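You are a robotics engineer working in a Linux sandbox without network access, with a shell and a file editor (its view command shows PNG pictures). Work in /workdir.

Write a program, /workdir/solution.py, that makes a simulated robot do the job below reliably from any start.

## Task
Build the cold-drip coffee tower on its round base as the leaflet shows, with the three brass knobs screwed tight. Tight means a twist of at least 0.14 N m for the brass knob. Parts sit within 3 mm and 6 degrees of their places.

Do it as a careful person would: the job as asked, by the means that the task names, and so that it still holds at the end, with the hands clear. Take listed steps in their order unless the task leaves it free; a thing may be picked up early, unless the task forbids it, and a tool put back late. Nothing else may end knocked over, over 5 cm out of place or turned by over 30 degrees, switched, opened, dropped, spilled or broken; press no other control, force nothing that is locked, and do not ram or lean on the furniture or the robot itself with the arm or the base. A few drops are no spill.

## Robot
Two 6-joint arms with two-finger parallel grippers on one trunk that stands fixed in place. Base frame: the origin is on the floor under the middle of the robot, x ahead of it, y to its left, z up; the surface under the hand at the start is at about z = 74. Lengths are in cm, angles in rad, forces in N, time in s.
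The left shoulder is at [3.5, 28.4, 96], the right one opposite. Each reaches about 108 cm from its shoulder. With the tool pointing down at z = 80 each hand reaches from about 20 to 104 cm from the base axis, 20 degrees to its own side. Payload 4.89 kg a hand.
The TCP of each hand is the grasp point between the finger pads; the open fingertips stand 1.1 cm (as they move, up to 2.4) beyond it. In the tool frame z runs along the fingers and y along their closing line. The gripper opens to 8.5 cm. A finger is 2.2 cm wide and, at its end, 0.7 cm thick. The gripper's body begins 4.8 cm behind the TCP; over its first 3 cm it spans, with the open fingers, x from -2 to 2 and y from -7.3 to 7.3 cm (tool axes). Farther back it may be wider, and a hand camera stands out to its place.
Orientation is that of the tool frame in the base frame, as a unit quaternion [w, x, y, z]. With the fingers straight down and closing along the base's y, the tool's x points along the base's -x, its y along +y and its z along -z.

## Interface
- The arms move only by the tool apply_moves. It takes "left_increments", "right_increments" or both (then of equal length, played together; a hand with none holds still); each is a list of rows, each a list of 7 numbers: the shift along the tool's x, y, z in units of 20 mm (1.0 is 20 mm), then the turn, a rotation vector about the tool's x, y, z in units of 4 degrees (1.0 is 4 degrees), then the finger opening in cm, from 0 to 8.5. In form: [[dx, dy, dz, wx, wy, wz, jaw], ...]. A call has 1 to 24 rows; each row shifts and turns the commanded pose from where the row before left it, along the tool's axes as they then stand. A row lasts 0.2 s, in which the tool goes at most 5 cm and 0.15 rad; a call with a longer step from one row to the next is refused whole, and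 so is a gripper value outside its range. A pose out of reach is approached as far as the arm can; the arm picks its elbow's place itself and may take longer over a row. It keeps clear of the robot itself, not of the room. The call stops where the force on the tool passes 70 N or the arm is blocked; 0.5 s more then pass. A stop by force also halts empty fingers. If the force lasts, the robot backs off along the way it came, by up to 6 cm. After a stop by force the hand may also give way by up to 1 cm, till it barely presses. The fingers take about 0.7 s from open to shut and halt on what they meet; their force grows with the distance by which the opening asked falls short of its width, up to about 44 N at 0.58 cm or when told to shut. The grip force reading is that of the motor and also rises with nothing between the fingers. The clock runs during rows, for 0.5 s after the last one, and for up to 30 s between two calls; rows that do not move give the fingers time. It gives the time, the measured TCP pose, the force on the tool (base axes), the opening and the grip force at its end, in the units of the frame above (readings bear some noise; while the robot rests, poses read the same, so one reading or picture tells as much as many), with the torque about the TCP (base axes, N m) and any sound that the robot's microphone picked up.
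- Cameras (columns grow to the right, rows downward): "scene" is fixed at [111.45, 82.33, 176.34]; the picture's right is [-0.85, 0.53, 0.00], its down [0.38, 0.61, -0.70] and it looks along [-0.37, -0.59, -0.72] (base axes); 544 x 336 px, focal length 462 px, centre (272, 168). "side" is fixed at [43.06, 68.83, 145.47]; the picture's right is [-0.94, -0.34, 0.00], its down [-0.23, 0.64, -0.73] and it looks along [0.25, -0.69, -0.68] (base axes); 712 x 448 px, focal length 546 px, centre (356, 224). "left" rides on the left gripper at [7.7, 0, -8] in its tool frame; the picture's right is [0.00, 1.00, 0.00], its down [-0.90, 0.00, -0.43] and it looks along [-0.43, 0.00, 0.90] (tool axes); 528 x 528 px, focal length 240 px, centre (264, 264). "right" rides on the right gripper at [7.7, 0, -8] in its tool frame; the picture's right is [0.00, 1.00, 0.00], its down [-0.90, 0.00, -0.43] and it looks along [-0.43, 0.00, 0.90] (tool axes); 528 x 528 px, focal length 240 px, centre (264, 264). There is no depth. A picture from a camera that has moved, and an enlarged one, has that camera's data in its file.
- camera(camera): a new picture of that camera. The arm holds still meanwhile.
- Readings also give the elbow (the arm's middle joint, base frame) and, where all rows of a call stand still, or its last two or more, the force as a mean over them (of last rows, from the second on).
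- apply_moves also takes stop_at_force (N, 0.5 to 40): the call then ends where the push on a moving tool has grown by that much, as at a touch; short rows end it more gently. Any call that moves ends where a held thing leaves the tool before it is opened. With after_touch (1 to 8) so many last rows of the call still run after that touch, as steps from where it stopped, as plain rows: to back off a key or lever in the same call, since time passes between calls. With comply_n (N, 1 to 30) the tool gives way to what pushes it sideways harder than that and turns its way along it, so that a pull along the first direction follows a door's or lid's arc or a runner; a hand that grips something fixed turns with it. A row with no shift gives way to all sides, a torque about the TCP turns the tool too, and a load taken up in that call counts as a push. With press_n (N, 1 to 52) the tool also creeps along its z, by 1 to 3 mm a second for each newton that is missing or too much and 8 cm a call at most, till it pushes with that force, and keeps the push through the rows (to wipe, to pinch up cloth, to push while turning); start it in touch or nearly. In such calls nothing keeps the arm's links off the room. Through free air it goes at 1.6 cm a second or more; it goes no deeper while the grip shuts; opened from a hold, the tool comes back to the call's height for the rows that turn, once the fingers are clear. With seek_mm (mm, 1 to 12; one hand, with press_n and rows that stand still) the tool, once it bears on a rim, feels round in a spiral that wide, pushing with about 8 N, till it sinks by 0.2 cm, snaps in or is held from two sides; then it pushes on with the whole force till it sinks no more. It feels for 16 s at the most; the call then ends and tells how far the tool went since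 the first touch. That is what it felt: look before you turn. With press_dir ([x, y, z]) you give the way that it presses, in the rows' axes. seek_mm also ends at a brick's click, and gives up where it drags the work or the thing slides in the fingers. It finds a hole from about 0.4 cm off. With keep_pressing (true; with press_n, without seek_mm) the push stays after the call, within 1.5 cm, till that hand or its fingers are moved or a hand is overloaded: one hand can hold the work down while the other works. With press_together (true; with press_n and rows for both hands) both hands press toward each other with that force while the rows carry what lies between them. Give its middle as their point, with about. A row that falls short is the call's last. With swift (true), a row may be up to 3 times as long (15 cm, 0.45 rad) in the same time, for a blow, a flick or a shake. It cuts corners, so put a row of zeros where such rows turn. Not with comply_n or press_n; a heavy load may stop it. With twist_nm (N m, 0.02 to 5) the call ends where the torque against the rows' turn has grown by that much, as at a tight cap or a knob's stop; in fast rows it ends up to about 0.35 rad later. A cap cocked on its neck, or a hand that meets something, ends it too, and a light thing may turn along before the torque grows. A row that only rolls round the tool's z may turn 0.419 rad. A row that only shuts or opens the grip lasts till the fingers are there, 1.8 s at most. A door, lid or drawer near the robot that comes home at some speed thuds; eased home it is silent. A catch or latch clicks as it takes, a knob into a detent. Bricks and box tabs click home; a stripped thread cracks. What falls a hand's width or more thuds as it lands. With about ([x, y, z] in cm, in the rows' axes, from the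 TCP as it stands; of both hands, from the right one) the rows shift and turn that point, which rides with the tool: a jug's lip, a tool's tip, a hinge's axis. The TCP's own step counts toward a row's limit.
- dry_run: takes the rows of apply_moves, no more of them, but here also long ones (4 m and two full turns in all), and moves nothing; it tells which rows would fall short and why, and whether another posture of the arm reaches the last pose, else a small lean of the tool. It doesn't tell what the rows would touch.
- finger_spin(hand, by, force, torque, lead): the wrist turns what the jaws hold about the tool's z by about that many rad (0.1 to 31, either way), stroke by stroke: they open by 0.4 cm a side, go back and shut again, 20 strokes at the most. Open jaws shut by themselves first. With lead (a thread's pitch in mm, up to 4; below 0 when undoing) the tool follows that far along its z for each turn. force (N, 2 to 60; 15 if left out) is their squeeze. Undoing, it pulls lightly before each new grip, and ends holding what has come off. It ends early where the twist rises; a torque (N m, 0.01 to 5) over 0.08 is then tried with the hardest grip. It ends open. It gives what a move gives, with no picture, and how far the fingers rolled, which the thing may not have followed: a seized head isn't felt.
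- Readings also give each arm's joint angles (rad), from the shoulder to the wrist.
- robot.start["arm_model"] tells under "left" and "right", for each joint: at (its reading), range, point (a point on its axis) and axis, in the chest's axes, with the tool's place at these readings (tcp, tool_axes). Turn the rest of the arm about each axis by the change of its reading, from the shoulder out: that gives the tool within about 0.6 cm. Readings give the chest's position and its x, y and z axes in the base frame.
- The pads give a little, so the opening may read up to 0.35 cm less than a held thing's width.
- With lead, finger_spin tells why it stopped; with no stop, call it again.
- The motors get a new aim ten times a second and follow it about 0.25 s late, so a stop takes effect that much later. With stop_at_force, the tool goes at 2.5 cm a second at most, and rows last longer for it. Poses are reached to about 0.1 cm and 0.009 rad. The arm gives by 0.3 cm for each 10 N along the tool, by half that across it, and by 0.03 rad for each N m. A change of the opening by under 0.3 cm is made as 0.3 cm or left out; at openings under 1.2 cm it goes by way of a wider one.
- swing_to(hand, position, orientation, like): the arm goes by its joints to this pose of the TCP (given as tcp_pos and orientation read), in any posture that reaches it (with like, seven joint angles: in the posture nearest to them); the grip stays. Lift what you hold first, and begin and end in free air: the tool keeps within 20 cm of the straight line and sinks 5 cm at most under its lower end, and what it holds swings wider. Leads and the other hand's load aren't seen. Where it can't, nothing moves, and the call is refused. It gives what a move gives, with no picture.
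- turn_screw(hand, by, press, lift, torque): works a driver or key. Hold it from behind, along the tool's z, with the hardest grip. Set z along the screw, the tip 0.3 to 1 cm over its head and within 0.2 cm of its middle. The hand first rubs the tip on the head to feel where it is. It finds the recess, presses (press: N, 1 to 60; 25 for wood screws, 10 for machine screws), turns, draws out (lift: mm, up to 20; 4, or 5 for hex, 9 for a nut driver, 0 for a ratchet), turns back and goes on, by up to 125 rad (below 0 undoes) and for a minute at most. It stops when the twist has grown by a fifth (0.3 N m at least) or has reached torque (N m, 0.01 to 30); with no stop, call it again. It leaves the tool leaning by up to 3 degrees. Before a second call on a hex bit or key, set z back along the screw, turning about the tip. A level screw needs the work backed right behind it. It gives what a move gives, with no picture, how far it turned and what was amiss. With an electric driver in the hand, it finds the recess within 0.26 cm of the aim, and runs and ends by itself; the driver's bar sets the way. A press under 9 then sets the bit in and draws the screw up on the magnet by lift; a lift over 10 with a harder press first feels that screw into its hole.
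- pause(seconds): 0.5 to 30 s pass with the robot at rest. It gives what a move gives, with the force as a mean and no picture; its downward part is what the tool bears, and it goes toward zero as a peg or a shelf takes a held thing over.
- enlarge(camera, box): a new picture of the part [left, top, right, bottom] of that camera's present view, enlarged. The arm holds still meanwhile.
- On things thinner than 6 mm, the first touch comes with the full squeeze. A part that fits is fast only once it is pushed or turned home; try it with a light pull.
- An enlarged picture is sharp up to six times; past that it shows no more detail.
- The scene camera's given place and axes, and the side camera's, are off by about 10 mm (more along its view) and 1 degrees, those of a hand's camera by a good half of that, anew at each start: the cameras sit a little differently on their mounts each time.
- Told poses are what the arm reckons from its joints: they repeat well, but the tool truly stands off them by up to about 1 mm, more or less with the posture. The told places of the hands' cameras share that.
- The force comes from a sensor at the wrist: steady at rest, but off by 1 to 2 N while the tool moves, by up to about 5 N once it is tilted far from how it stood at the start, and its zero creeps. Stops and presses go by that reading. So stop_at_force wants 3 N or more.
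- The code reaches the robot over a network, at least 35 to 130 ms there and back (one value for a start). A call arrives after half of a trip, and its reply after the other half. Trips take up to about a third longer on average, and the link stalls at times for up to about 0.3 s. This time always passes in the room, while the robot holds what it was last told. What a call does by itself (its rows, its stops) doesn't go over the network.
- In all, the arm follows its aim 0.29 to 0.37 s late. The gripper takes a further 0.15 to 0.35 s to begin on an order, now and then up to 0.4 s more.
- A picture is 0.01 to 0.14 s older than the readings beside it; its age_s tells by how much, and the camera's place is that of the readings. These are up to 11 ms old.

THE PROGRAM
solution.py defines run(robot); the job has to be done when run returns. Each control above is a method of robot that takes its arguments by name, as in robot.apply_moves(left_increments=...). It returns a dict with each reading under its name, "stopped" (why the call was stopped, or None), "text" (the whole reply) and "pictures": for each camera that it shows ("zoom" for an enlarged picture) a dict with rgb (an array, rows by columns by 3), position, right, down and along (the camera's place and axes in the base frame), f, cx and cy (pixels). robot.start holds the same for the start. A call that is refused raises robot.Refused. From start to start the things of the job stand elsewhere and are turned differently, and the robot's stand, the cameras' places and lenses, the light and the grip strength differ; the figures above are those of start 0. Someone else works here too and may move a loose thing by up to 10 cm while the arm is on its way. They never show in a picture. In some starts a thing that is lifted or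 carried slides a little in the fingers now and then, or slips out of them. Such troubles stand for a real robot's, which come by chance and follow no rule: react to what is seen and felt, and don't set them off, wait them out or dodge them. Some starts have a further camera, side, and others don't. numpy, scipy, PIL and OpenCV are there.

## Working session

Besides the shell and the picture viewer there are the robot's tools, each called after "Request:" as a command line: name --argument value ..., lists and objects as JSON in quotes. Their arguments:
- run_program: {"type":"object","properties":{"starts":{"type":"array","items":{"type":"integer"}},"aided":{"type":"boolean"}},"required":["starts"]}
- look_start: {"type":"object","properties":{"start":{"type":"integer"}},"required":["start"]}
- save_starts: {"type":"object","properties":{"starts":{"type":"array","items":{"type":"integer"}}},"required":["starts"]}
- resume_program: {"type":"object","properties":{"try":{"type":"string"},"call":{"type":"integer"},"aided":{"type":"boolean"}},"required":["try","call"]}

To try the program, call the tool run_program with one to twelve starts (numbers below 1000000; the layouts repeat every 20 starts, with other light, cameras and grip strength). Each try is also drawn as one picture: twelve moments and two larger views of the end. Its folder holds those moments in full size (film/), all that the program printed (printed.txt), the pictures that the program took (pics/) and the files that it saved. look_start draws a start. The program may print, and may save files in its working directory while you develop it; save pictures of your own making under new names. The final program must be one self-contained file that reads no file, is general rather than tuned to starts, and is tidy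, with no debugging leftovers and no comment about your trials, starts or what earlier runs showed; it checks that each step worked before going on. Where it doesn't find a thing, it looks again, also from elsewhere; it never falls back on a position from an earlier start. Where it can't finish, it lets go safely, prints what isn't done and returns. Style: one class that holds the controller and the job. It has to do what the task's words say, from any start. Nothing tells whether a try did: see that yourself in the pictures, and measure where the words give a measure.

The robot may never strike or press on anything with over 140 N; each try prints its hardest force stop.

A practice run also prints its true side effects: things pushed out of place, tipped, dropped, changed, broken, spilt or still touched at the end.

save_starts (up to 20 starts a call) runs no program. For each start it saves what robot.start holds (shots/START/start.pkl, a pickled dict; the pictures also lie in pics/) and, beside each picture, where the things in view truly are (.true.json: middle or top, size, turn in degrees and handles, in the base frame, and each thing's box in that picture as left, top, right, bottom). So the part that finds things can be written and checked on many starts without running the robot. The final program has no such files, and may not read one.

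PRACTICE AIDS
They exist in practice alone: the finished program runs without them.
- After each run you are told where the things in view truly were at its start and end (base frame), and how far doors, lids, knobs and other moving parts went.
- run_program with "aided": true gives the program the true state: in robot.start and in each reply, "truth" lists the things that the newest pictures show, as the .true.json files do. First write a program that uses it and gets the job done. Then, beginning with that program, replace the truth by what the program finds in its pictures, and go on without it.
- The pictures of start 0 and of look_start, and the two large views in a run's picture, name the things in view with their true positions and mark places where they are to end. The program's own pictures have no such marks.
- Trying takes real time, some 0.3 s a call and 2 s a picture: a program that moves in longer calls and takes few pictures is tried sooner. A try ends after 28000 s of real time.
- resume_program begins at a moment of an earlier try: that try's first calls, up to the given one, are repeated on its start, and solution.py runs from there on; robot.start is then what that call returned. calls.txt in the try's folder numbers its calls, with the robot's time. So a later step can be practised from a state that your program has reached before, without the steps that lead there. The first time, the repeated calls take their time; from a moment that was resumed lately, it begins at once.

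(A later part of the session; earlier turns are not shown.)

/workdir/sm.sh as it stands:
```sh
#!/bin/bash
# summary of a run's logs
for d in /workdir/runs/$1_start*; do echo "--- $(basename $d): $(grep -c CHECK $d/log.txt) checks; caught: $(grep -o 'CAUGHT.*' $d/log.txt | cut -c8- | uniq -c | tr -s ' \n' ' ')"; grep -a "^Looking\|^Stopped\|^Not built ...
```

```bash
cd /workdir && sed -n 440,872p src/50_builder.py
```

```text
        if part.form.sockets:
            part.pose = fit_shelf(views, part.form, part.pose, self.built())[0]
        fit_jointly(*views, [(part, LOOSE, pose_of(middle_of(part))), *map(standing, supports)], self.built(part))
        seat = seat_on(self.tower, step)
        error = inverse(seat) @ part.pose
        if part.trust > SURE and norm(error[:2, 3]) < step.play and abs(error[2, 3]) < 0.28 and not is_cocked(part):
            if part.name != "valve stem":
                yaw = yaw_of(seat) + wrap(yaw_of(error), 2 * np.pi / max(symmetry(part.form), 1))
                part.pose = upright(part.pose[:3, 3], yaw)
            self.tower[step.number] = part
        elif part.trust > SURE:
            self.loose.append(part)

    def inspect(self):
        """Checks each part that stands free on the highest floor of the tower."""
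        floor = max(number for number, part in self.tower.items() if part.form.sockets)
        for step in STEPS[floor + 1:]:
            if step.number in self.tower and step.name != "knob":
                for hand in HANDS:
                    self.watch(hand, self.tower[floor].pose[2, 3] + 10)
                part = self.tower.pop(step.number)
                if named(self.built(), step.support):
                    self.check("right", part, step)
                else:
                    self.loose.append(part)

    # ------------------------------------------------------------ planning

    def plan(self, part, goals, rise, things, grip_sets, margin=0.25):
        """Chooses a hand, a grip and one of goals, reached from rise above it, for a part; None if none will do."""
        goals, width, best = np.array(goals), HOLDS[part.name].width, Record(grade=-np.inf)
        for grips, hand in product(grip_sets, HANDS):
            if best.grade > 15.7 - grips.costs.min():
                break
            watcher = arm_balls(OTHER[hand], self.watch_pose(OTHER[hand], goals[0, 2, 3]), WIDE_OPEN)
            around, tools = (without(things, part), watcher), part.pose @ grips.grips
            picks = grades(hand, tools, hover_height(part, tools), (width, grips.opening), *around, margin)
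            picks -= 2 * grips.costs
            for failed in self.failed_grips:
                picks -= 8 * (norm(norm(tools - failed)[:, :3]) < 1.5)
            good = 0
            for index in np.argsort(-picks)[:min(np.isfinite(picks).sum(), 40)]:
                ends = goals @ grips.grips[index]
                hover = hover_height(part_at(part.name, goals[0]), ends[0])
                places = grades(hand, ends, rise if hover < 7 else hover, (width, width + 1.0), *around, 0.15)
                places += 2.5 * np.abs(ends[:, :3, int(part.name != "knob")] @ radial(WATCH_YAW[OTHER[hand]]))
                grade = (picks[index] + places.max()) / 2
                if grade > best.grade:
                    best = Record(grade=grade, hand=hand, part=part, grip=grips.grips[index],
                                  opening=grips.opening, goal=goals[places.argmax()])
                good += np.isfinite(grade)
                if good == (6 if symmetry(part.form) else 1):
                    break
        return best if np.isfinite(best.grade) else None

    def plan_step(self, part, step, margin=0.25):
        """The plan for a part as that of a step, with things as they will stand by then."""
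        tower, tops = built_up(self.tower, step), top_grips(part.name)
        things = [*tower.values(), *named(self.loose, *(later.name for later in STEPS[step.number:])), *self.rack]
        goals = ways_round(part.form, seat_on(tower, step))
        if has_fallen(part):
            choices = [slant_grips(part.name)] * (in_rack(part.name) + (part.name == "long post"))
        else:
            choices = (tops[:1], tops[1:2]) if part.name == "knob" else (tops,)
        for grip_sets in choices:
            plan = self.plan(part, goals, carry_height(step), things, grip_sets, margin)
            if plan:
                return plan
            if has_fallen(part) and part.name in EITHER_WAY_UP:
                part.pose = end_for_end(part)
        return None

    def free_spots(self, part):
        """Places on the bare table, well away from everything, where a part could be put; the best first."""
        grid, radius = self.whole_table(), max(part.form.radius, has_fallen(part) * part.form.height / 2)
        score = 1 - 30 * ring_mean(self.clutter, 0, radius + 1.5) - 2 * ring_mean(self.clutter, 0, 14)
        score -= 0.006 * norm((grid - middle_of(part))[..., :2]) + (np.abs(grid[..., 1] - self.middle) > 50)
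        for thing in self.things():
            apart = norm((grid - middle_of(thing))[..., :2]) - spread_of(thing) - radius
            score -= (apart < 2.5) + 0.02 * np.maximum(8 - apart, 0)
        return [place + TABLE * Z for place in peaks(score, grid, 16, 6.0)]

    def goals_for(self, part):
        """Sets of poses in which to put a part on the table: upright and at hand for its step, if a grip allows
        that; or leaning so that it drops upright; or lying so that the next grip can right it; or as it is."""
        name, form, spots = part.name, part.form, self.free_spots(part)

        def uprights(places):
            return [upright(place + 0.3 * Z, yaw) for place, yaw in product(places, socket_angles(18))]

        def can_be_righted(pose):
            if in_rack(name):
                return self.plan_step(part_at(name, pose), named(self.steps_left(), name)[0], 0.7)
            return self.plan(part_at(name, pose), uprights(spots), 3.0, self.things(), slant_grips(name), 0.7)

        def lying(lean, suits=lambda pose: True):
            poses = (resting(form, turn(Z * yaw) @ turn(Y * lean), spot)
                     for spot, yaw in product(spots[:6], socket_angles(12)))
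            return [way for pose in poses if suits(pose) for way in ways_round(form, pose)]

        if not in_rack(name):
            handy = (spot for spot in spots if self.plan_step(part_at(name, upright(spot)), last_step_for(name), 1.0))
            while few := list(islice(handy, 3)):
                yield uprights(few)
            if lean_of(part.pose) > 2.2:
                yield lying(1.3)
        if has_fallen(part):
            yield lying(np.pi / 2, can_be_righted)
            yield lying(np.pi if lean_of(part.pose) > 2.2 else np.pi / 2)

    def plan_drag(self, part):
        """Chooses a hand, the pose that puts its fingertips on a lying part, and a clear way to draw that."""
        others, best = without(self.things(), part), Record(grade=-np.inf)
        top, bodies = middle_of(part) + HOLDS[part.name].width / 2 * Z, np.vstack([body_of(thing) for thing in others])
        tools = np.array([pose_of(top, tool_axes(yaw, tilt)) @ pose_of((-1.1 * np.sign(tilt), 0, -tip_length(0)))
                          for yaw, tilt in product(socket_angles(18), np.arange(-3, 4) / 4)])
        for shift in 10 * radial(bearing(part.pose[:3, 2]) + socket_angles(12 if part.form.squares else 2)):
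            *way, end = (part_at(part.name, shifted(part.pose, share * shift)) for share in np.linspace(0.2, 1, 5))
            if any(overlaps(moved, others) for moved in (*way, end)):
                continue
            room = min(cdist(body_of(end)[:, :2], bodies[:, :2]).min(), 6.0)
            room -= 20 * self.clutter[norm((self.whole_table() - middle_of(end))[..., :2]) < spread_of(end)].mean()
            for hand in HANDS:
                watcher = arm_balls(OTHER[hand], self.watch_pose(OTHER[hand], TABLE), WIDE_OPEN)
                marks = room + np.min([grades(hand, pose_of(share * shift) @ tools, 3.0, (0, 0), others, watcher, 0.25)
                                       for share in np.linspace(0, 1, 4)], 0)
                if marks.max() > best.grade:
                    best = Record(grade=marks.max(), hand=hand, tool=tools[marks.argmax()], shift=shift)
        return best if np.isfinite(best.grade) else None

    def relocate(self, part):
        """Moves a loose part to a free place, and rights it as far as it can; tells whether it found a way."""
        for goals in () if self.on_stud(part) else self.goals_for(part):
            plan = goals and self.plan(part, goals, 3.0, self.things(), top_grips(part.name) + slant_grips(part.name))
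            if plan:
                self.watch(OTHER[plan.hand], TABLE)
                self.pick(plan)
                self.lift(plan.hand)
                self.set_down(plan.hand, plan.goal)
                return True
        return self.drag(part)

    def make_room(self):
        """Moves aside each part that lies on the tower, or that the tower would put out of reach, before its turn."""
        for part in sorted(self.loose, key=lambda part: -part.pose[2, 3]):
            near = norm((part.pose - self.tower[0].pose)[:2, 3]) < part.form.radius + 22
            if part.name != self.steps_left()[0].name and (
                    self.over_tower(middle_of(part))
                    or near and not in_rack(part.name) and not self.plan_step(part, last_step_for(part.name), 0.7)):
                self.relocate(part)

    # ------------------------------------------------------------ handling

    def on_stud(self, part):
        """Whether a part is a knob that has taken a thread, so that it must not be pulled."""
        tips = [carry(post.pose, (post.form.height - 0.6) * Z) for post in named(self.built(), "short post")]
        return part.name == "knob" and any(norm(part.pose[:3, 3] - tip) < 0.7 for tip in tips)

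    def pick(self, plan):
        """Takes hold of a loose part."""
        hand, part = plan.hand, plan.part
        hover = hover_height(part, part.pose @ plan.grip)
        self.travel(hand, drawn_back(part.pose @ plan.grip, hover), plan.opening)
        there = self.refit(hand, part)
        if there:
            self.move(hand, drawn_back(part.pose @ plan.grip, hover))
        self.loose = without(self.loose, part)
        if not there:
            raise RuntimeError(f"the {part.name} is not where it was")
        if self.feel(hand, part.pose @ plan.grip, 0.5, 6.0) and self.refit(hand, part):
            self.feel(hand, part.pose @ plan.grip, 0.3, 6.0)
        if norm((part.pose @ plan.grip - self.tool(hand))[:3, 3]) < 0.25 and part.trust > SURE:
            part.in_tool, part.origin = inverse(plan.grip), part.pose
            self.set_jaw(hand, 0.0)
            if abs(self.gap(hand) - HOLDS[part.name].width) < 0.4:
                self.held[hand] = part
                return
        self.failed_grips.append(part.pose @ plan.grip)
        raise RuntimeError(f"the fingers did not get hold of the {part.name}")

    def lift(self, hand):
        """Lifts the held part clear of the table, the rack or the tower."""
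        part = self.held[hand]
        part.pose, step = self.tool(hand) @ part.in_tool, last_step_for(part.name)
        if self.over_tower(middle_of(part)) and not has_fallen(part):
            seat = seat_on(built_up(self.tower, step), step)
            self.rise(hand, np.clip(carry_height(step) + (seat - part.pose)[2, 3], 0.5, carry_height(step)))
        else:
            self.rise(hand, 4.0)

    def let_go(self, hand, part):
        self.held[hand] = None
        self.set_jaw(hand, HOLDS[part.name].width + 1.0)
        self.rise(hand, hover_height(part, self.aim[hand]))

    def set_down(self, hand, goal):
        """Puts the held part on the table or in the rack, and sees how it ends up."""
        part = self.held[hand]
        racked = in_rack(part.name) and lean_of(goal) < 0.1
        self.travel(hand, shifted(goal @ inverse(part.in_tool), 3.5 * Z))
        for offset in AROUND[1:]:
            self.steer(hand, shifted(goal, offset + 3.0 * Z))
            self.feel_down(hand, 3.8, 0.2, 4.0)
            if not racked or (self.tool(hand) @ part.in_tool - goal)[2, 3] < 0.6:
                break
        part.pose, self.wary = goal, False
        self.loose.append(part)
        self.let_go(hand, part)
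        if not (racked and self.refit(hand, part)):
            self.rise(hand, 10.0)
            self.find_again(part)

    def drag(self, part):
        """Draws a lying part into the open under the shut fingertips; tells whether it found a way."""
        plan = has_fallen(part) and self.plan_drag(part)
        if not plan:
            return False
        hand = plan.hand
        self.watch(OTHER[hand], TABLE)
        self.travel(hand, shifted(plan.tool, 2.0 * Z), 0.0)
        self.feel_down(hand, 3.0, 0.2, 4.0)
        self.press(hand, 5.0, between(hand, self.aim[hand], shifted(self.aim[hand], plan.shift), 0.5))
        self.rise(hand, 12.0)
        part.pose = shifted(part.pose, plan.shift)
        self.find_again(part)
        return True

    def over(self, hand, step, height):
        """The pose upright over its seat, or over the top of its guide, that is nearest to the held part's."""
        part, goal = self.held[hand], shifted(seat_on(self.tower, step), height * Z)
        for guide in named(self.built(), step.guide) if height > step.catches[0] else ():
            goal[:2, 3] = carry(guide.pose, guide.form.height * Z)[:2]
        off = yaw_of(inverse(goal) @ self.tool(hand) @ part.in_tool)
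        return goal @ upright(0 * Z, off - wrap(off, 2 * np.pi / symmetry(part.form)) if symmetry(part.form) else off)

    def over_seat(self, hand, step):
        return (self.tool(hand) @ self.held[hand].in_tool - seat_on(self.tower, step))[2, 3]

    def align(self, hand, step, height, widely):
        """Brings the held part upright over its seat, by sight."""
        for _ in range(4):
            self.measure(hand, step, widely)
            goal = self.over(hand, step, height)
            error, widely = inverse(self.held[hand].pose) @ goal, False
            if norm(error[:3, 3]) < 0.4 and norm(turn_vector(error)) < 0.02:
                return
            self.move(hand, goal @ inverse(self.held[hand].in_tool))

    def enter(self, hand, step, level):
        """Eases the held part past a level at which it can catch; if it does, tries round about."""
        part = self.held[hand]
        for count, offset in enumerate(AROUND):
            self.align(hand, step, level + 0.7, widely=count > 0 or level == step.catches[0])
            self.steer(hand, shifted(self.over(hand, step, level + 0.3), offset))
            passed = self.feel_down(hand, 0.9, 0.06, 5.0)
            if part.form.sockets or step.name == "knob" and self.over_seat(hand, step) > step.home:
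                self.measure(hand, step, widely=True)
            if (passed or self.over_seat(hand, step) < step.home) and not is_cocked(part):
                return
            self.rise(hand, max(level + 0.6 - self.over_seat(hand, step), 0.4))
        raise RuntimeError(f"the {step.name} would not enter its seat")

    def insert(self, hand, step, goal):
        """Brings the held part over its seat, lowers it in, and pushes it home if it sticks."""
        above = shifted(goal @ inverse(self.held[hand].in_tool), carry_height(step) * Z)
        self.lift(hand)
        if above[2, 3] > self.aim[hand][2, 3] + 8:
            self.bring_near(hand)
        self.travel(hand, above)
        for level in step.catches:
            if self.over_seat(hand, step) > level + 0.9 and level != step.catches[0]:
                self.feel_down(hand, self.over_seat(hand, step) - level - 0.7, 0.3, 5.0)
            self.enter(hand, step, level)
        if self.over_seat(hand, step) > step.home - 0.1:
            self.feel_down(hand, self.over_seat(hand, step) + 0.4, 0.15, 5.0)
        for force, height in ((12.0, step.home - 0.1), (25.0, step.home)):
            if self.over_seat(hand, step) > height:
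                self.press(hand, force)
        if self.over_seat(hand, step) > step.home:
            self.measure(hand, step, widely=True)
        if self.over_seat(hand, step) > step.home:
            raise RuntimeError(f"the {step.name} would not go home")

    def screw(self, hand, step, grip):
        """Runs the held knob down its stud in long strokes of the wrist, then tightens it."""
        seat, height = seat_on(self.tower, step)[:3, 3], self.over_seat(hand, step)
        self.held[hand], first = None, steering(hand, self.aim[hand])[5]
        yaws = heading(hand, seat) + np.linspace(2.6, -2.6, 14 if grip[2, 2] < -0.9999 else 38)
        spin = steering(hand, grip)[5]
        stroke = [upright(seat, yaw - spin) @ grip for yaw in yaws]
        stroke = [pose for pose in stroke if spare_reach(hand, shifted(pose, height * Z))[0] > 0.6]
        sweep = (len(stroke) - 1) * (yaws[0] - yaws[1])
        start = inverse(pose_of(seat)) @ self.aim[hand]
        angles = np.arange(0, min(2.5, sweep / 2, first - yaws[-1]), 0.14)
        poses = [upright(seat - 0.08 * Z, -angle) @ start for angle in angles]
        self.jaw[hand] = HOLDS["knob"].width - 0.2
        self.play(hand, [self.aim[hand]] * 2 + poses, twist_nm=0.1)
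        for _ in range(int(70 / sweep)):
            level = [shifted(pose, height * Z) for pose in stroke]
            self.jaw[hand] = HOLDS["knob"].width + 1.0
            here = np.argmin([norm(turn_vector(inverse(pose) @ self.aim[hand])) for pose in level])
            self.play(hand, [self.aim[hand], *between(hand, self.aim[hand], level[here], 1.0), *level[:here][::-1]])
            height = max(height - THREAD_PITCH * sweep / (2 * np.pi), -0.05)
            self.jaw[hand] = HOLDS["knob"].width - 0.2
            if not self.play(hand, [level[0]] * 2 + [shifted(pose, height * Z) for pose in stroke], twist_nm=0.1):
                break
            if self.gap(hand) < HOLDS["knob"].width - 0.12:
                raise RuntimeError("the knob came off its stud")
        self.set_jaw(hand, HOLDS["knob"].width + 1.0)
        self.move(hand, shifted(stroke[len(stroke) // 2], height * Z))
        for _ in range(3):
            self.reading = self.robot.finger_spin(hand=hand, by=12.0, force=15.0, torque=TIGHT, lead=10 * THREAD_PITCH)
            self.aim[hand] = self.tool(hand)
            if "torque" in (self.reading["stopped"] or ""):
                return
        raise RuntimeError("the knob would not get tight")

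    def see_posts(self, plan, step):
        """Looks at the posts that are to carry a shelf, from where the hand will hold it."""
        posts = named(self.built(), step.support)
        self.travel(plan.hand, shifted(plan.goal @ plan.grip, carry_height(step) * Z), WIDE_OPEN)
        view = self.look_at(plan.hand, posts, 0.8)
        for post in posts:
            pose, trust = fit([view], post.form, post.pose, STANDING, (0.3, 0.2, 0.15, 0.1),
                              screens=without(self.built(), post))
            post.pose = pose if trust > SURE else post.pose

    def build_in(self, plan, step):
        """Takes a step's part to its place in the tower, and checks that it sits there."""
        hand, part = plan.hand, plan.part
        self.watch(OTHER[hand], plan.goal[2, 3])
        if part.form.sockets:
            self.see_posts(plan, step)
        self.pick(plan)
        try:
            if not self.on_stud(part):
                self.insert(hand, step, plan.goal)
        except RuntimeError:
            if not self.held[hand]:
                raise
            self.wary = True
            self.lift(hand)
            self.find_tower()
            self.watch(OTHER[hand], plan.goal[2, 3])
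            self.insert(hand, step, shifted(plan.goal, (seat_on(self.tower, step) - plan.goal)[:3, 3]))
        part.pose = self.over(hand, step, 0.0)
        if step.name == "knob":
            self.screw(hand, step, plan.grip)
        self.let_go(hand, part)
        self.check(hand, part, step)
        if step.number not in self.tower:
            raise RuntimeError(f"the {part.name} does not sit in its place")
        self.wary = False

    def advance(self, step):
        """Builds a step's part in; if no hand can, moves it, or what is next to it, to a better place."""
        parts = named(self.loose, step.name)
        if not parts:
            raise RuntimeError(f"the {step.name} was not found")
        if SHAPES[step.name].sockets:
            self.inspect()
            if self.steps_left()[0] is not step:
                raise RuntimeError(f"the {self.steps_left()[0].name} has left its place")
        astray = [part for part in parts if has_fallen(part) or self.over_tower(middle_of(part))]
        for group in (astray, without(parts, *astray)):
            plans = [plan for part in group if (plan := self.plan_step(part, step))]
            if plans:
                return self.build_in(max(plans, key=lambda plan: plan.grade), step)
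            if any(self.relocate(part) for part in group):
                return None
        others = sorted(without(self.loose, *parts), key=lambda other: gap_between(other, parts[0]))
        in_the_way = [other for other in others[:2] if gap_between(other, parts[0]) < other.form.height + 4]
        if not any(self.relocate(other) for other in in_the_way):
            self.loose = without(self.loose, *parts)
            raise RuntimeError(f"neither hand can take the {step.name} to its place")

    # ------------------------------------------------------------ the whole

    def free_hands(self):
        """Puts what a hand holds back where it came from, and lifts the hands clear."""
        for hand, part in self.held.items():
            if part:
                self.wary = True
                self.lift(hand)
                self.set_down(hand, part.origin)
            elif self.jaw[hand] < WIDE_OPEN:
                if self.jaw[hand] < self.gap(hand) - 0.1 or self.gap(hand) < 1:
                    self.set_jaw(hand, max(self.gap(hand) + 1.0, 3.0))
                self.rise(hand, 5.0)

    def take_stock(self):
        """Frees the hands, looks the tower over, and finds what has gone astray."""
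        self.free_hands()
        self.find_tower()
        self.inspect()
        self.find_parts(None, self.search)
        name = self.steps_left()[0].name
        if not named(self.loose, name):
            raise LookupError(f"the {name} is nowhere to be seen")
        self.make_room()

    def build(self):
        views, attempts, troubled = self.find_base(), [0] * len(STEPS), False
        while self.steps_left():
            step = self.steps_left()[0]
            attempts[step.number] += 1
            if attempts[step.number] > ATTEMPTS:
                raise RuntimeError(f"the {step.name} could not be built in")
            try:
                if troubled:
                    self.take_stock()
                elif not self.loose:
                    self.find_parts(views, self.read_layout)
                    self.make_room()
                troubled = False
                self.advance(self.steps_left()[0])
            except RuntimeError as trouble:
                troubled = True
                print(f"Looking again: {trouble}.")

    def run(self):
        for stage in (self.build, self.free_hands, self.rest):
            try:
                stage()
            except (RuntimeError, LookupError, self.robot.Refused) as trouble:
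                print(f"Stopped: {trouble}.")
        names = [step.name for step in self.steps_left()]
        print(f"Not built in: {', '.join(names)}." if names else "The tower is built and its knobs are tight.")


def run(robot):
    TowerBuilder(robot).run()
```

Request:
run_program --starts '[400,401,402,403,404,405]'

```text
start 400: the program ran to its end; ended at 1533 s after 747 calls; force stops 0; side effects: none; picture: runs/026_start400/film.png
truly, at the start (base frame, cm): tower base middle [72.4, -3.4, 75.2], turned -90.0 degrees; long post middle [65.2, 27.7, 83.2], turned -112.0 degrees; long post middle [62.9, 22.1, 83.2], turned -112.0 degrees; long post middle [60.7, 16.5, 83.2], turned -112.0 degrees; short post middle [59.6, 29.9, 82.4], turned -112.0 degrees; short post middle [57.3, 24.4, 82.4], turned -112.0 degrees; short post middle [55.1, 18.8, 82.4], turned -112.0 degrees; middle shelf middle [87.1, 33.2, 75.7], turned 97.0 degrees; top shelf middle [84.6, -24.0, 75.9], turned -5.0 degrees; cork coaster middle [86.2, 7.4, 74.6], turned 102.0 degrees; drip carafe middle [64.7, -21.1, 77.6], turned 172.0 degrees; funnel lid middle [56.3, -18.1, 74.9], turned 104.0 degrees; brew cylinder middle [63.7, -29.2, 78.3], turned 171.0 degrees; coffee basket middle [65.5, -48.7, 77.3], turned 64.0 degrees; shower disk middle [56.4, -45.4, 74.8], turned 114.0 degrees; water flask middle [88.2, -38.7, 79.0], turned 33.0 degrees
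truly, at the end (base frame, cm): tower base middle [72.4, -3.4, 75.2], turned -90.0 degrees; long post middle [78.6, -3.3, 82.6], turned -178.0 degrees; long post middle [69.3, 2.0, 82.6], turned 120.0 degrees; long post middle [69.3, -8.7, 82.6], turned -121.0 degrees; short post middle [75.5, 2.0, 95.7], turned 146.0 degrees; short post middle [66.2, -3.3, 95.7], turned 176.0 degrees; short post middle [75.5, -8.7, 95.7], turned -154.0 degrees; middle shelf middle [72.4, -3.3, 89.6], turned 90.0 degrees; top shelf middle [72.4, -3.3, 100.5], turned -30.0 degrees; cork coaster middle [72.4, -3.4, 76.6], turned 103.0 degrees; drip carafe middle [72.5, -3.3, 80.8], turned 152.0 degrees; funnel lid middle [72.5, -3.3, 84.7], turned 104.0 degrees; brew cylinder middle [72.4, -3.4, 91.0], turned -169.0 degrees; coffee basket middle [72.3, -3.4, 93.1], turned 82.0 degrees; shower disk middle [72.3, -3.3, 96.6], turned 134.0 degrees; water flask middle [72.4, -3.4, 104.0], turned 53.0 degrees

start 401: the program ran to its end; ended at 1708 s after 840 calls; force stops 0; side effects: none; picture: runs/026_start401/film.png
truly, at the start (base frame, cm): tower base middle [66.4, -1.9, 75.2], turned -103.0 degrees; long post middle [63.7, 31.9, 83.2], turned -102.0 degrees; long post middle [62.4, 26.1, 83.2], turned -102.0 degrees; long post middle [61.2, 20.2, 83.2], turned -102.0 degrees; short post middle [57.8, 33.2, 82.4], turned -102.0 degrees; short post middle [56.6, 27.3, 82.4], turned -102.0 degrees; short post middle [55.3, 21.5, 82.4], turned -102.0 degrees; middle shelf middle [76.2, 26.2, 76.3], turned -105.0 degrees; top shelf middle [75.2, -30.1, 76.0], turned -104.0 degrees; cork coaster middle [83.5, 6.0, 74.6], turned -46.0 degrees; drip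 carafe middle [51.9, -2.8, 77.6], turned -94.0 degrees; funnel lid middle [45.3, -11.2, 74.9], turned 49.0 degrees; brew cylinder middle [52.3, -24.9, 78.3], turned 99.0 degrees; coffee basket middle [43.0, -23.5, 77.3], turned -117.0 degrees; shower disk middle [62.3, -40.9, 74.8], turned 44.0 degrees; water flask middle [47.6, -33.0, 79.0], turned 163.0 degrees
truly, at the end (base frame, cm): tower base middle [66.4, -1.9, 75.2], turned -103.0 degrees; long post middle [72.4, -3.3, 82.6], turned -104.0 degrees; long post middle [64.7, 4.1, 82.6], turned -163.0 degrees; long post middle [62.1, -6.4, 82.6], turned -134.0 degrees; short post middle [60.4, -0.4, 95.7], turned 162.0 degrees; short post middle [70.7, 2.6, 95.7], turned -138.0 degrees; short post middle [68.1, -7.8, 95.7], turned -78.0 degrees; middle shelf middle [66.4, -1.9, 89.6], turned -104.0 degrees; top shelf middle [66.4, -1.9, 100.5], turned -44.0 degrees; cork coaster middle [66.4, -2.0, 76.6], turned -40.0 degrees; drip carafe middle [66.5, -2.0, 80.8], turned -66.0 degrees; funnel lid middle [66.5, -2.0, 84.7], turned 77.0 degrees; brew cylinder middle [66.4, -1.8, 91.0], turned 105.0 degrees; coffee basket middle [66.3, -1.8, 93.1], turned -91.0 degrees; shower disk middle [66.4, -1.8, 96.6], turned 70.0 degrees; water flask middle [66.4, -1.8, 104.0], turned -172.0 degrees

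start 402: the program ran to its end; ended at 1489 s after 767 calls; force stops 0; side effects: none; picture: runs/026_start402/film.png
truly, at the start (base frame, cm): tower base middle [67.5, 10.7, 75.2], turned -81.0 degrees; long post middle [59.3, 38.9, 83.2], turned -78.0 degrees; long post middle [60.5, 33.1, 83.2], turned -78.0 degrees; long post middle [61.8, 27.2, 83.2], turned -78.0 degrees; short post middle [53.4, 37.7, 82.4], turned -78.0 degrees; short post middle [54.7, 31.8, 82.4], turned -78.0 degrees; short post middle [55.9, 25.9, 82.4], turned -78.0 degrees; middle shelf middle [77.5, 42.8, 75.8], turned -86.0 degrees; top shelf middle [90.6, -18.6, 76.1], turned -53.0 degrees; cork coaster middle [85.3, -0.9, 74.6], turned 132.0 degrees; drip carafe middle [54.3, 0.7, 77.6], turned 6.0 degrees; funnel lid middle [54.9, -7.7, 74.9], turned -138.0 degrees; brew cylinder middle [70.9, -6.7, 78.3], turned 9.0 degrees; coffee basket middle [58.3, -36.4, 77.3], turned -127.0 degrees; shower disk middle [62.1, -15.7, 74.8], turned 26.0 degrees; water flask middle [67.8, -34.3, 79.0], turned -39.0 degrees
truly, at the end (base frame, cm): tower base middle [67.5, 10.7, 75.2], turned -81.0 degrees; long post middle [65.3, 5.0, 82.6], turned -112.0 degrees; long post middle [63.6, 15.5, 82.6], turned -51.0 degrees; long post middle [73.6, 11.7, 82.6], turned 11.0 degrees; short post middle [71.4, 5.9, 95.7], turned -55.0 degrees; short post middle [61.4, 9.8, 95.7], turned 5.0 degrees; short post middle [69.7, 16.5, 95.7], turned -25.0 degrees; middle shelf middle [67.5, 10.7, 89.6], turned -81.0 degrees; top shelf middle [67.5, 10.7, 100.5], turned -21.0 degrees; cork coaster middle [67.5, 10.7, 76.6], turned 142.0 degrees; drip carafe middle [67.5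, 10.7, 80.8], turned 15.0 degrees; funnel lid middle [67.6, 10.7, 84.7], turned -129.0 degrees; brew cylinder middle [67.4, 10.7, 91.0], turned 22.0 degrees; coffee basket middle [67.5, 10.8, 93.1], turned -91.0 degrees; shower disk middle [67.5, 10.8, 96.6], turned 36.0 degrees; water flask middle [67.4, 10.8, 104.0], turned -10.0 degrees

start 403: the program ran to its end; ended at 1325 s after 690 calls; force stops 0; side effects: none; picture: runs/026_start403/film.png
truly, at the start (base frame, cm): tower base middle [72.3, -2.2, 75.2], turned -75.0 degrees; long post middle [61.4, 26.9, 83.2], turned -80.0 degrees; long post middle [62.4, 21.0, 83.2], turned -80.0 degrees; long post middle [63.5, 15.1, 83.2], turned -80.0 degrees; short post middle [55.5, 25.9, 82.4], turned -80.0 degrees; short post middle [56.5, 20.0, 82.4], turned -80.0 degrees; short post middle [57.6, 14.1, 82.4], turned -80.0 degrees; middle shelf middle [79.5, 31.2, 75.9], turned -180.0 degrees; top shelf middle [86.1, -22.7, 76.3], turned 115.0 degrees; cork coaster middle [91.6, 7.6, 74.6], turned -132.0 degrees; drip carafe middle [70.4, -20.1, 77.6], turned -67.0 degrees; funnel lid middle [71.5, -36.1, 74.9], turned -136.0 degrees; brew cylinder middle [61.8, -23.8, 78.3], turned -128.0 degrees; coffee basket middle [61.3, -37.8, 77.3], turned -162.0 degrees; shower disk middle [80.9, -50.7, 74.8], turned -22.0 degrees; water flask middle [89.1, -41.0, 79.0], turned 49.0 degrees
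truly, at the end (base frame, cm): tower base middle [72.3, -2.2, 75.2], turned -75.0 degrees; long post middle [70.7, -8.2, 82.6], turned -105.0 degrees; long post middle [67.9, 2.2, 82.6], turned -45.0 degrees; long post middle [78.3, -0.6, 82.6], turned 16.0 degrees; short post middle [76.7, -6.6, 95.7], turned -139.0 degrees; short post middle [66.3, -3.8, 95.7], turned 11.0 degrees; short post middle [73.9, 3.8, 95.7], turned -19.0 degrees; middle shelf middle [72.3, -2.2, 89.6], turned 165.0 degrees; top shelf middle [72.3, -2.2, 100.5], turned 105.0 degrees; cork coaster middle [72.3, -2.2, 76.6], turned -137.0 degrees; drip carafe middle [72.4, -2.1, 80.8], turned -72.0 degrees; funnel lid middle [72.4, -2.2, 84.7], turned -121.0 degrees; brew cylinder middle [72.4, -2.2, 91.0], turned -133.0 degrees; coffee basket middle [72.4, -2.2, 93.1], turned -148.0 degrees; shower disk middle [72.3, -2.2, 96.6], turned -8.0 degrees; water flask middle [72.3, -2.2, 104.0], turned 60.0 degrees

start 404: the program ran to its end; ended at 1398 s after 702 calls; force stops 0; side effects: none; picture: runs/026_start404/film.png
truly, at the start (base frame, cm): tower base middle [71.9, 17.1, 75.2], turned -76.0 degrees; long post middle [56.8, 45.6, 83.2], turned -76.0 degrees; long post middle [58.2, 39.7, 83.2], turned -76.0 degrees; long post middle [59.7, 33.9, 83.2], turned -76.0 degrees; short post middle [51.0, 44.1, 82.4], turned -76.0 degrees; short post middle [52.4, 38.3, 82.4], turned -76.0 degrees; short post middle [53.8, 32.5, 82.4], turned -76.0 degrees; middle shelf middle [75.0, 51.0, 75.8], turned -14.0 degrees; top shelf middle [88.5, -5.9, 76.3], turned -99.0 degrees; cork coaster middle [69.4, 32.3, 74.6], turned -79.0 degrees; drip carafe middle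 [62.3, -3.3, 77.6], turned -90.0 degrees; funnel lid middle [59.2, 7.0, 74.9], turned -97.0 degrees; brew cylinder middle [82.0, -34.6, 78.3], turned -115.0 degrees; coffee basket middle [60.1, -11.9, 77.3], turned -76.0 degrees; shower disk middle [80.5, -25.5, 74.8], turned -62.0 degrees; water flask middle [66.6, -18.1, 79.0], turned 173.0 degrees
truly, at the end (base frame, cm): tower base middle [71.9, 17.1, 75.2], turned -76.0 degrees; long post middle [70.2, 11.1, 82.6], turned -106.0 degrees; long post middle [67.5, 21.5, 82.6], turned -46.0 degrees; long post middle [77.9, 18.6, 82.6], turned 15.0 degrees; short post middle [76.2, 12.6, 95.7], turned -50.0 degrees; short post middle [65.8, 15.5, 95.7], turned 10.0 degrees; short post middle [73.5, 23.0, 95.7], turned -20.0 degrees; middle shelf middle [71.8, 17.0, 89.6], turned -16.0 degrees; top shelf middle [71.8, 17.0, 100.5], turned -136.0 degrees; cork coaster middle [71.9, 17.1, 76.6], turned -124.0 degrees; drip carafe middle [72.0, 17.1, 80.8], turned -76.0 degrees; funnel lid middle [72.0, 17.1, 84.7], turned -82.0 degrees; brew cylinder middle [71.7, 17.0, 91.0], turned -81.0 degrees; coffee basket middle [71.8, 17.0, 93.1], turned -41.0 degrees; shower disk middle [71.8, 17.0, 96.6], turned -23.0 degrees; water flask middle [71.8, 17.0, 104.0], turned -172.0 degrees

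start 405: the program ran to its end; ended at 1495 s after 804 calls; force stops 0; side effects: none; picture: runs/026_start405/film.png
truly, at the start (base frame, cm): tower base middle [58.2, -3.7, 75.2], turned -104.0 degrees; long post middle [53.7, 28.7, 83.2], turned -88.0 degrees; long post middle [53.9, 22.7, 83.2], turned -88.0 degrees; long post middle [54.2, 16.7, 83.2], turned -88.0 degrees; short post middle [47.7, 28.5, 82.4], turned -88.0 degrees; short post middle [47.9, 22.5, 82.4], turned -88.0 degrees; short post middle [48.2, 16.5, 82.4], turned -88.0 degrees; middle shelf middle [75.7, 20.6, 76.2], turned 118.0 degrees; top shelf middle [77.5, -26.4, 75.9], turned -97.0 degrees; cork coaster middle [81.5, -5.5, 74.6], turned 53.0 degrees; drip carafe middle [64.5, -41.8, 77.6], turned -119.0 degrees; funnel lid middle [49.1, -18.9, 74.9], turned -109.0 degrees; brew cylinder middle [55.1, -27.8, 78.3], turned 6.0 degrees; coffee basket middle [45.7, -36.2, 77.3], turned -106.0 degrees; shower disk middle [59.8, -56.9, 74.8], turned 96.0 degrees; water flask middle [54.4, -45.0, 79.0], turned -128.0 degrees
truly, at the end (base frame, cm): tower base middle [58.2, -3.7, 75.2], turned -104.0 degrees; long post middle [64.2, -5.2, 82.6], turned -104.0 degrees; long post middle [53.9, -8.2, 82.6], turned -44.0 degrees; long post middle [56.5, 2.3, 82.6], turned -74.0 degrees; short post middle [62.5, 0.7, 95.7], turned -48.0 degrees; short post middle [59.9, -9.7, 95.7], turned -78.0 degrees; short post middle [52.2, -2.2, 95.7], turned -18.0 degrees; middle shelf middle [58.2, -3.7, 89.6], turned 136.0 degrees; top shelf middle [58.2, -3.7, 100.5], turned -44.0 degrees; cork coaster middle [58.3, -3.7, 76.6], turned 40.0 degrees; drip carafe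 middle [58.3, -3.7, 80.8], turned -96.0 degrees; funnel lid middle [58.3, -3.7, 84.7], turned -83.0 degrees; brew cylinder middle [58.2, -3.8, 91.0], turned 12.0 degrees; coffee basket middle [58.1, -3.8, 93.1], turned -80.0 degrees; shower disk middle [58.1, -3.8, 96.6], turned 141.0 degrees; water flask middle [58.2, -3.7, 104.0], turned -101.0 degrees
```

```bash
cd /workdir && ./sm.sh 026 && ls runs/026_start400 runs/026_start400/film
```

```text
--- 026_start400: 20 checks; caught:  1 flask 1 flask lid 
    SLID hand middle shelf q0.96 mm[-1.9 -1.4  1.9] r[-0.1 -0.   2.8]
    SLID hand short post q0.86 mm[ 0.1 -0.  -3.4] r[-0.2 -0.4  0. ]
Looking again: the knob came off its stud.
    SLID hand flask q0.64 mm[ 0.3  0.4 -1.8] r[-0.8 -2.7 -0. ]
    SLID hand flask lid q0.80 mm[ 0.8  0.  -0.7] r[-0.   2.2  0. ]
    SLID hand flask lid q0.77 mm[-0.2 -0.2  0.7] r[ 0.  -2.8 -0. ]
The tower is built and its knobs are tight.
calls 747 real 3445 s cpu 166
--- 026_start401: 20 checks; caught:  3 top shelf 1 flask lid 
    SLID hand long post q0.91 mm[-0.6  0.3  2.5] r[-0.   0.3 -0.1]
    SLID hand top shelf q0.97 mm[0.2 0.1 0.1] r[ 0.2 -2.8 -0.1]
Looking again: the knob slipped out of the fingers.
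    SLID hand knob q0.84 mm[-0.4  0.3 -3.9] r[-0.   3.4  0. ]
    SLID hand knob q0.89 mm[ 0.2 -0.3 -2.6] r[ 0.  -1.5  0. ]
The tower is built and its knobs are tight.
calls 840 real 3254 s cpu 167
--- 026_start402: 20 checks; caught: 
Looking again: the knob slipped out of the fingers.
    SLID hand middle shelf q0.95 mm[-3.6 -0.8  6.1] r[-0.7 -1.1  4.8]
Looking again: the knob is not where it was.
The tower is built and its knobs are tight.
calls 767 real 2930 s cpu 139
--- 026_start403: 20 checks; caught: 
Looking again: the knob is not where it was.
    SLID hand knob q0.84 mm[ 0.5  0.4 -1.1] r[0.  3.5 0. ]
    SLID hand flask q0.63 mm[0.5 0.4 4. ] r[ 0.1 -0.2  0. ]
The tower is built and its knobs are tight.
calls 690 real 2707 s cpu 130
--- 026_start404: 20 checks; caught:  1 brew cylinder 1 knob 1 flask 
    SLID hand short post q0.92 mm[ 1.9  0.3 -2.8] r[ 0.  -0.5  0. ]
    SLID hand short post q0.91 mm[ 2.2  0.2 -2.6] r[0.1 0.2 0.1]
    SLID hand knob q0.84 mm[ 2.2  0.1 -3.2] r[-0. -8.  0.]
    SLID hand knob q0.87 mm[ 0.5  0.2 -2.2] r[ 0.  -4.7  0. ]
    SLID hand knob q0.89 mm[ 2.   0.3 -1.6] r[ 0.  -1.7  0. ]
    SLID hand flask lid q0.70 mm[ 1.7 -0.  -1.3] r[ 0.1  2.1 -0. ]
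The tower is built and its knobs are tight.
calls 702 real 2899 s cpu 148
--- 026_start405: 20 checks; caught:  12 carafe 1 brew cylinder 1 flask 
Looking again: the knob slipped out of the fingers.
    SLID hand knob q0.90 mm[ 1.3  0.2 -1.8] r[0.  3.8 0. ]
The tower is built and its knobs are tight.
calls 804 real 2965 s cpu 196
runs/026_start400:
calls.txt
film
film.png
log.pkl
log.txt
pics
printed.txt
solution.py

runs/026_start400/film:
00_0s.png
01_43s.png
02_112s.png
03_159s.png
04_226s.png
05_367s.png
06_513s.png
07_794s.png
08_947s.png
09_1108s.png
10_1350s.png
11_1533s.png
```

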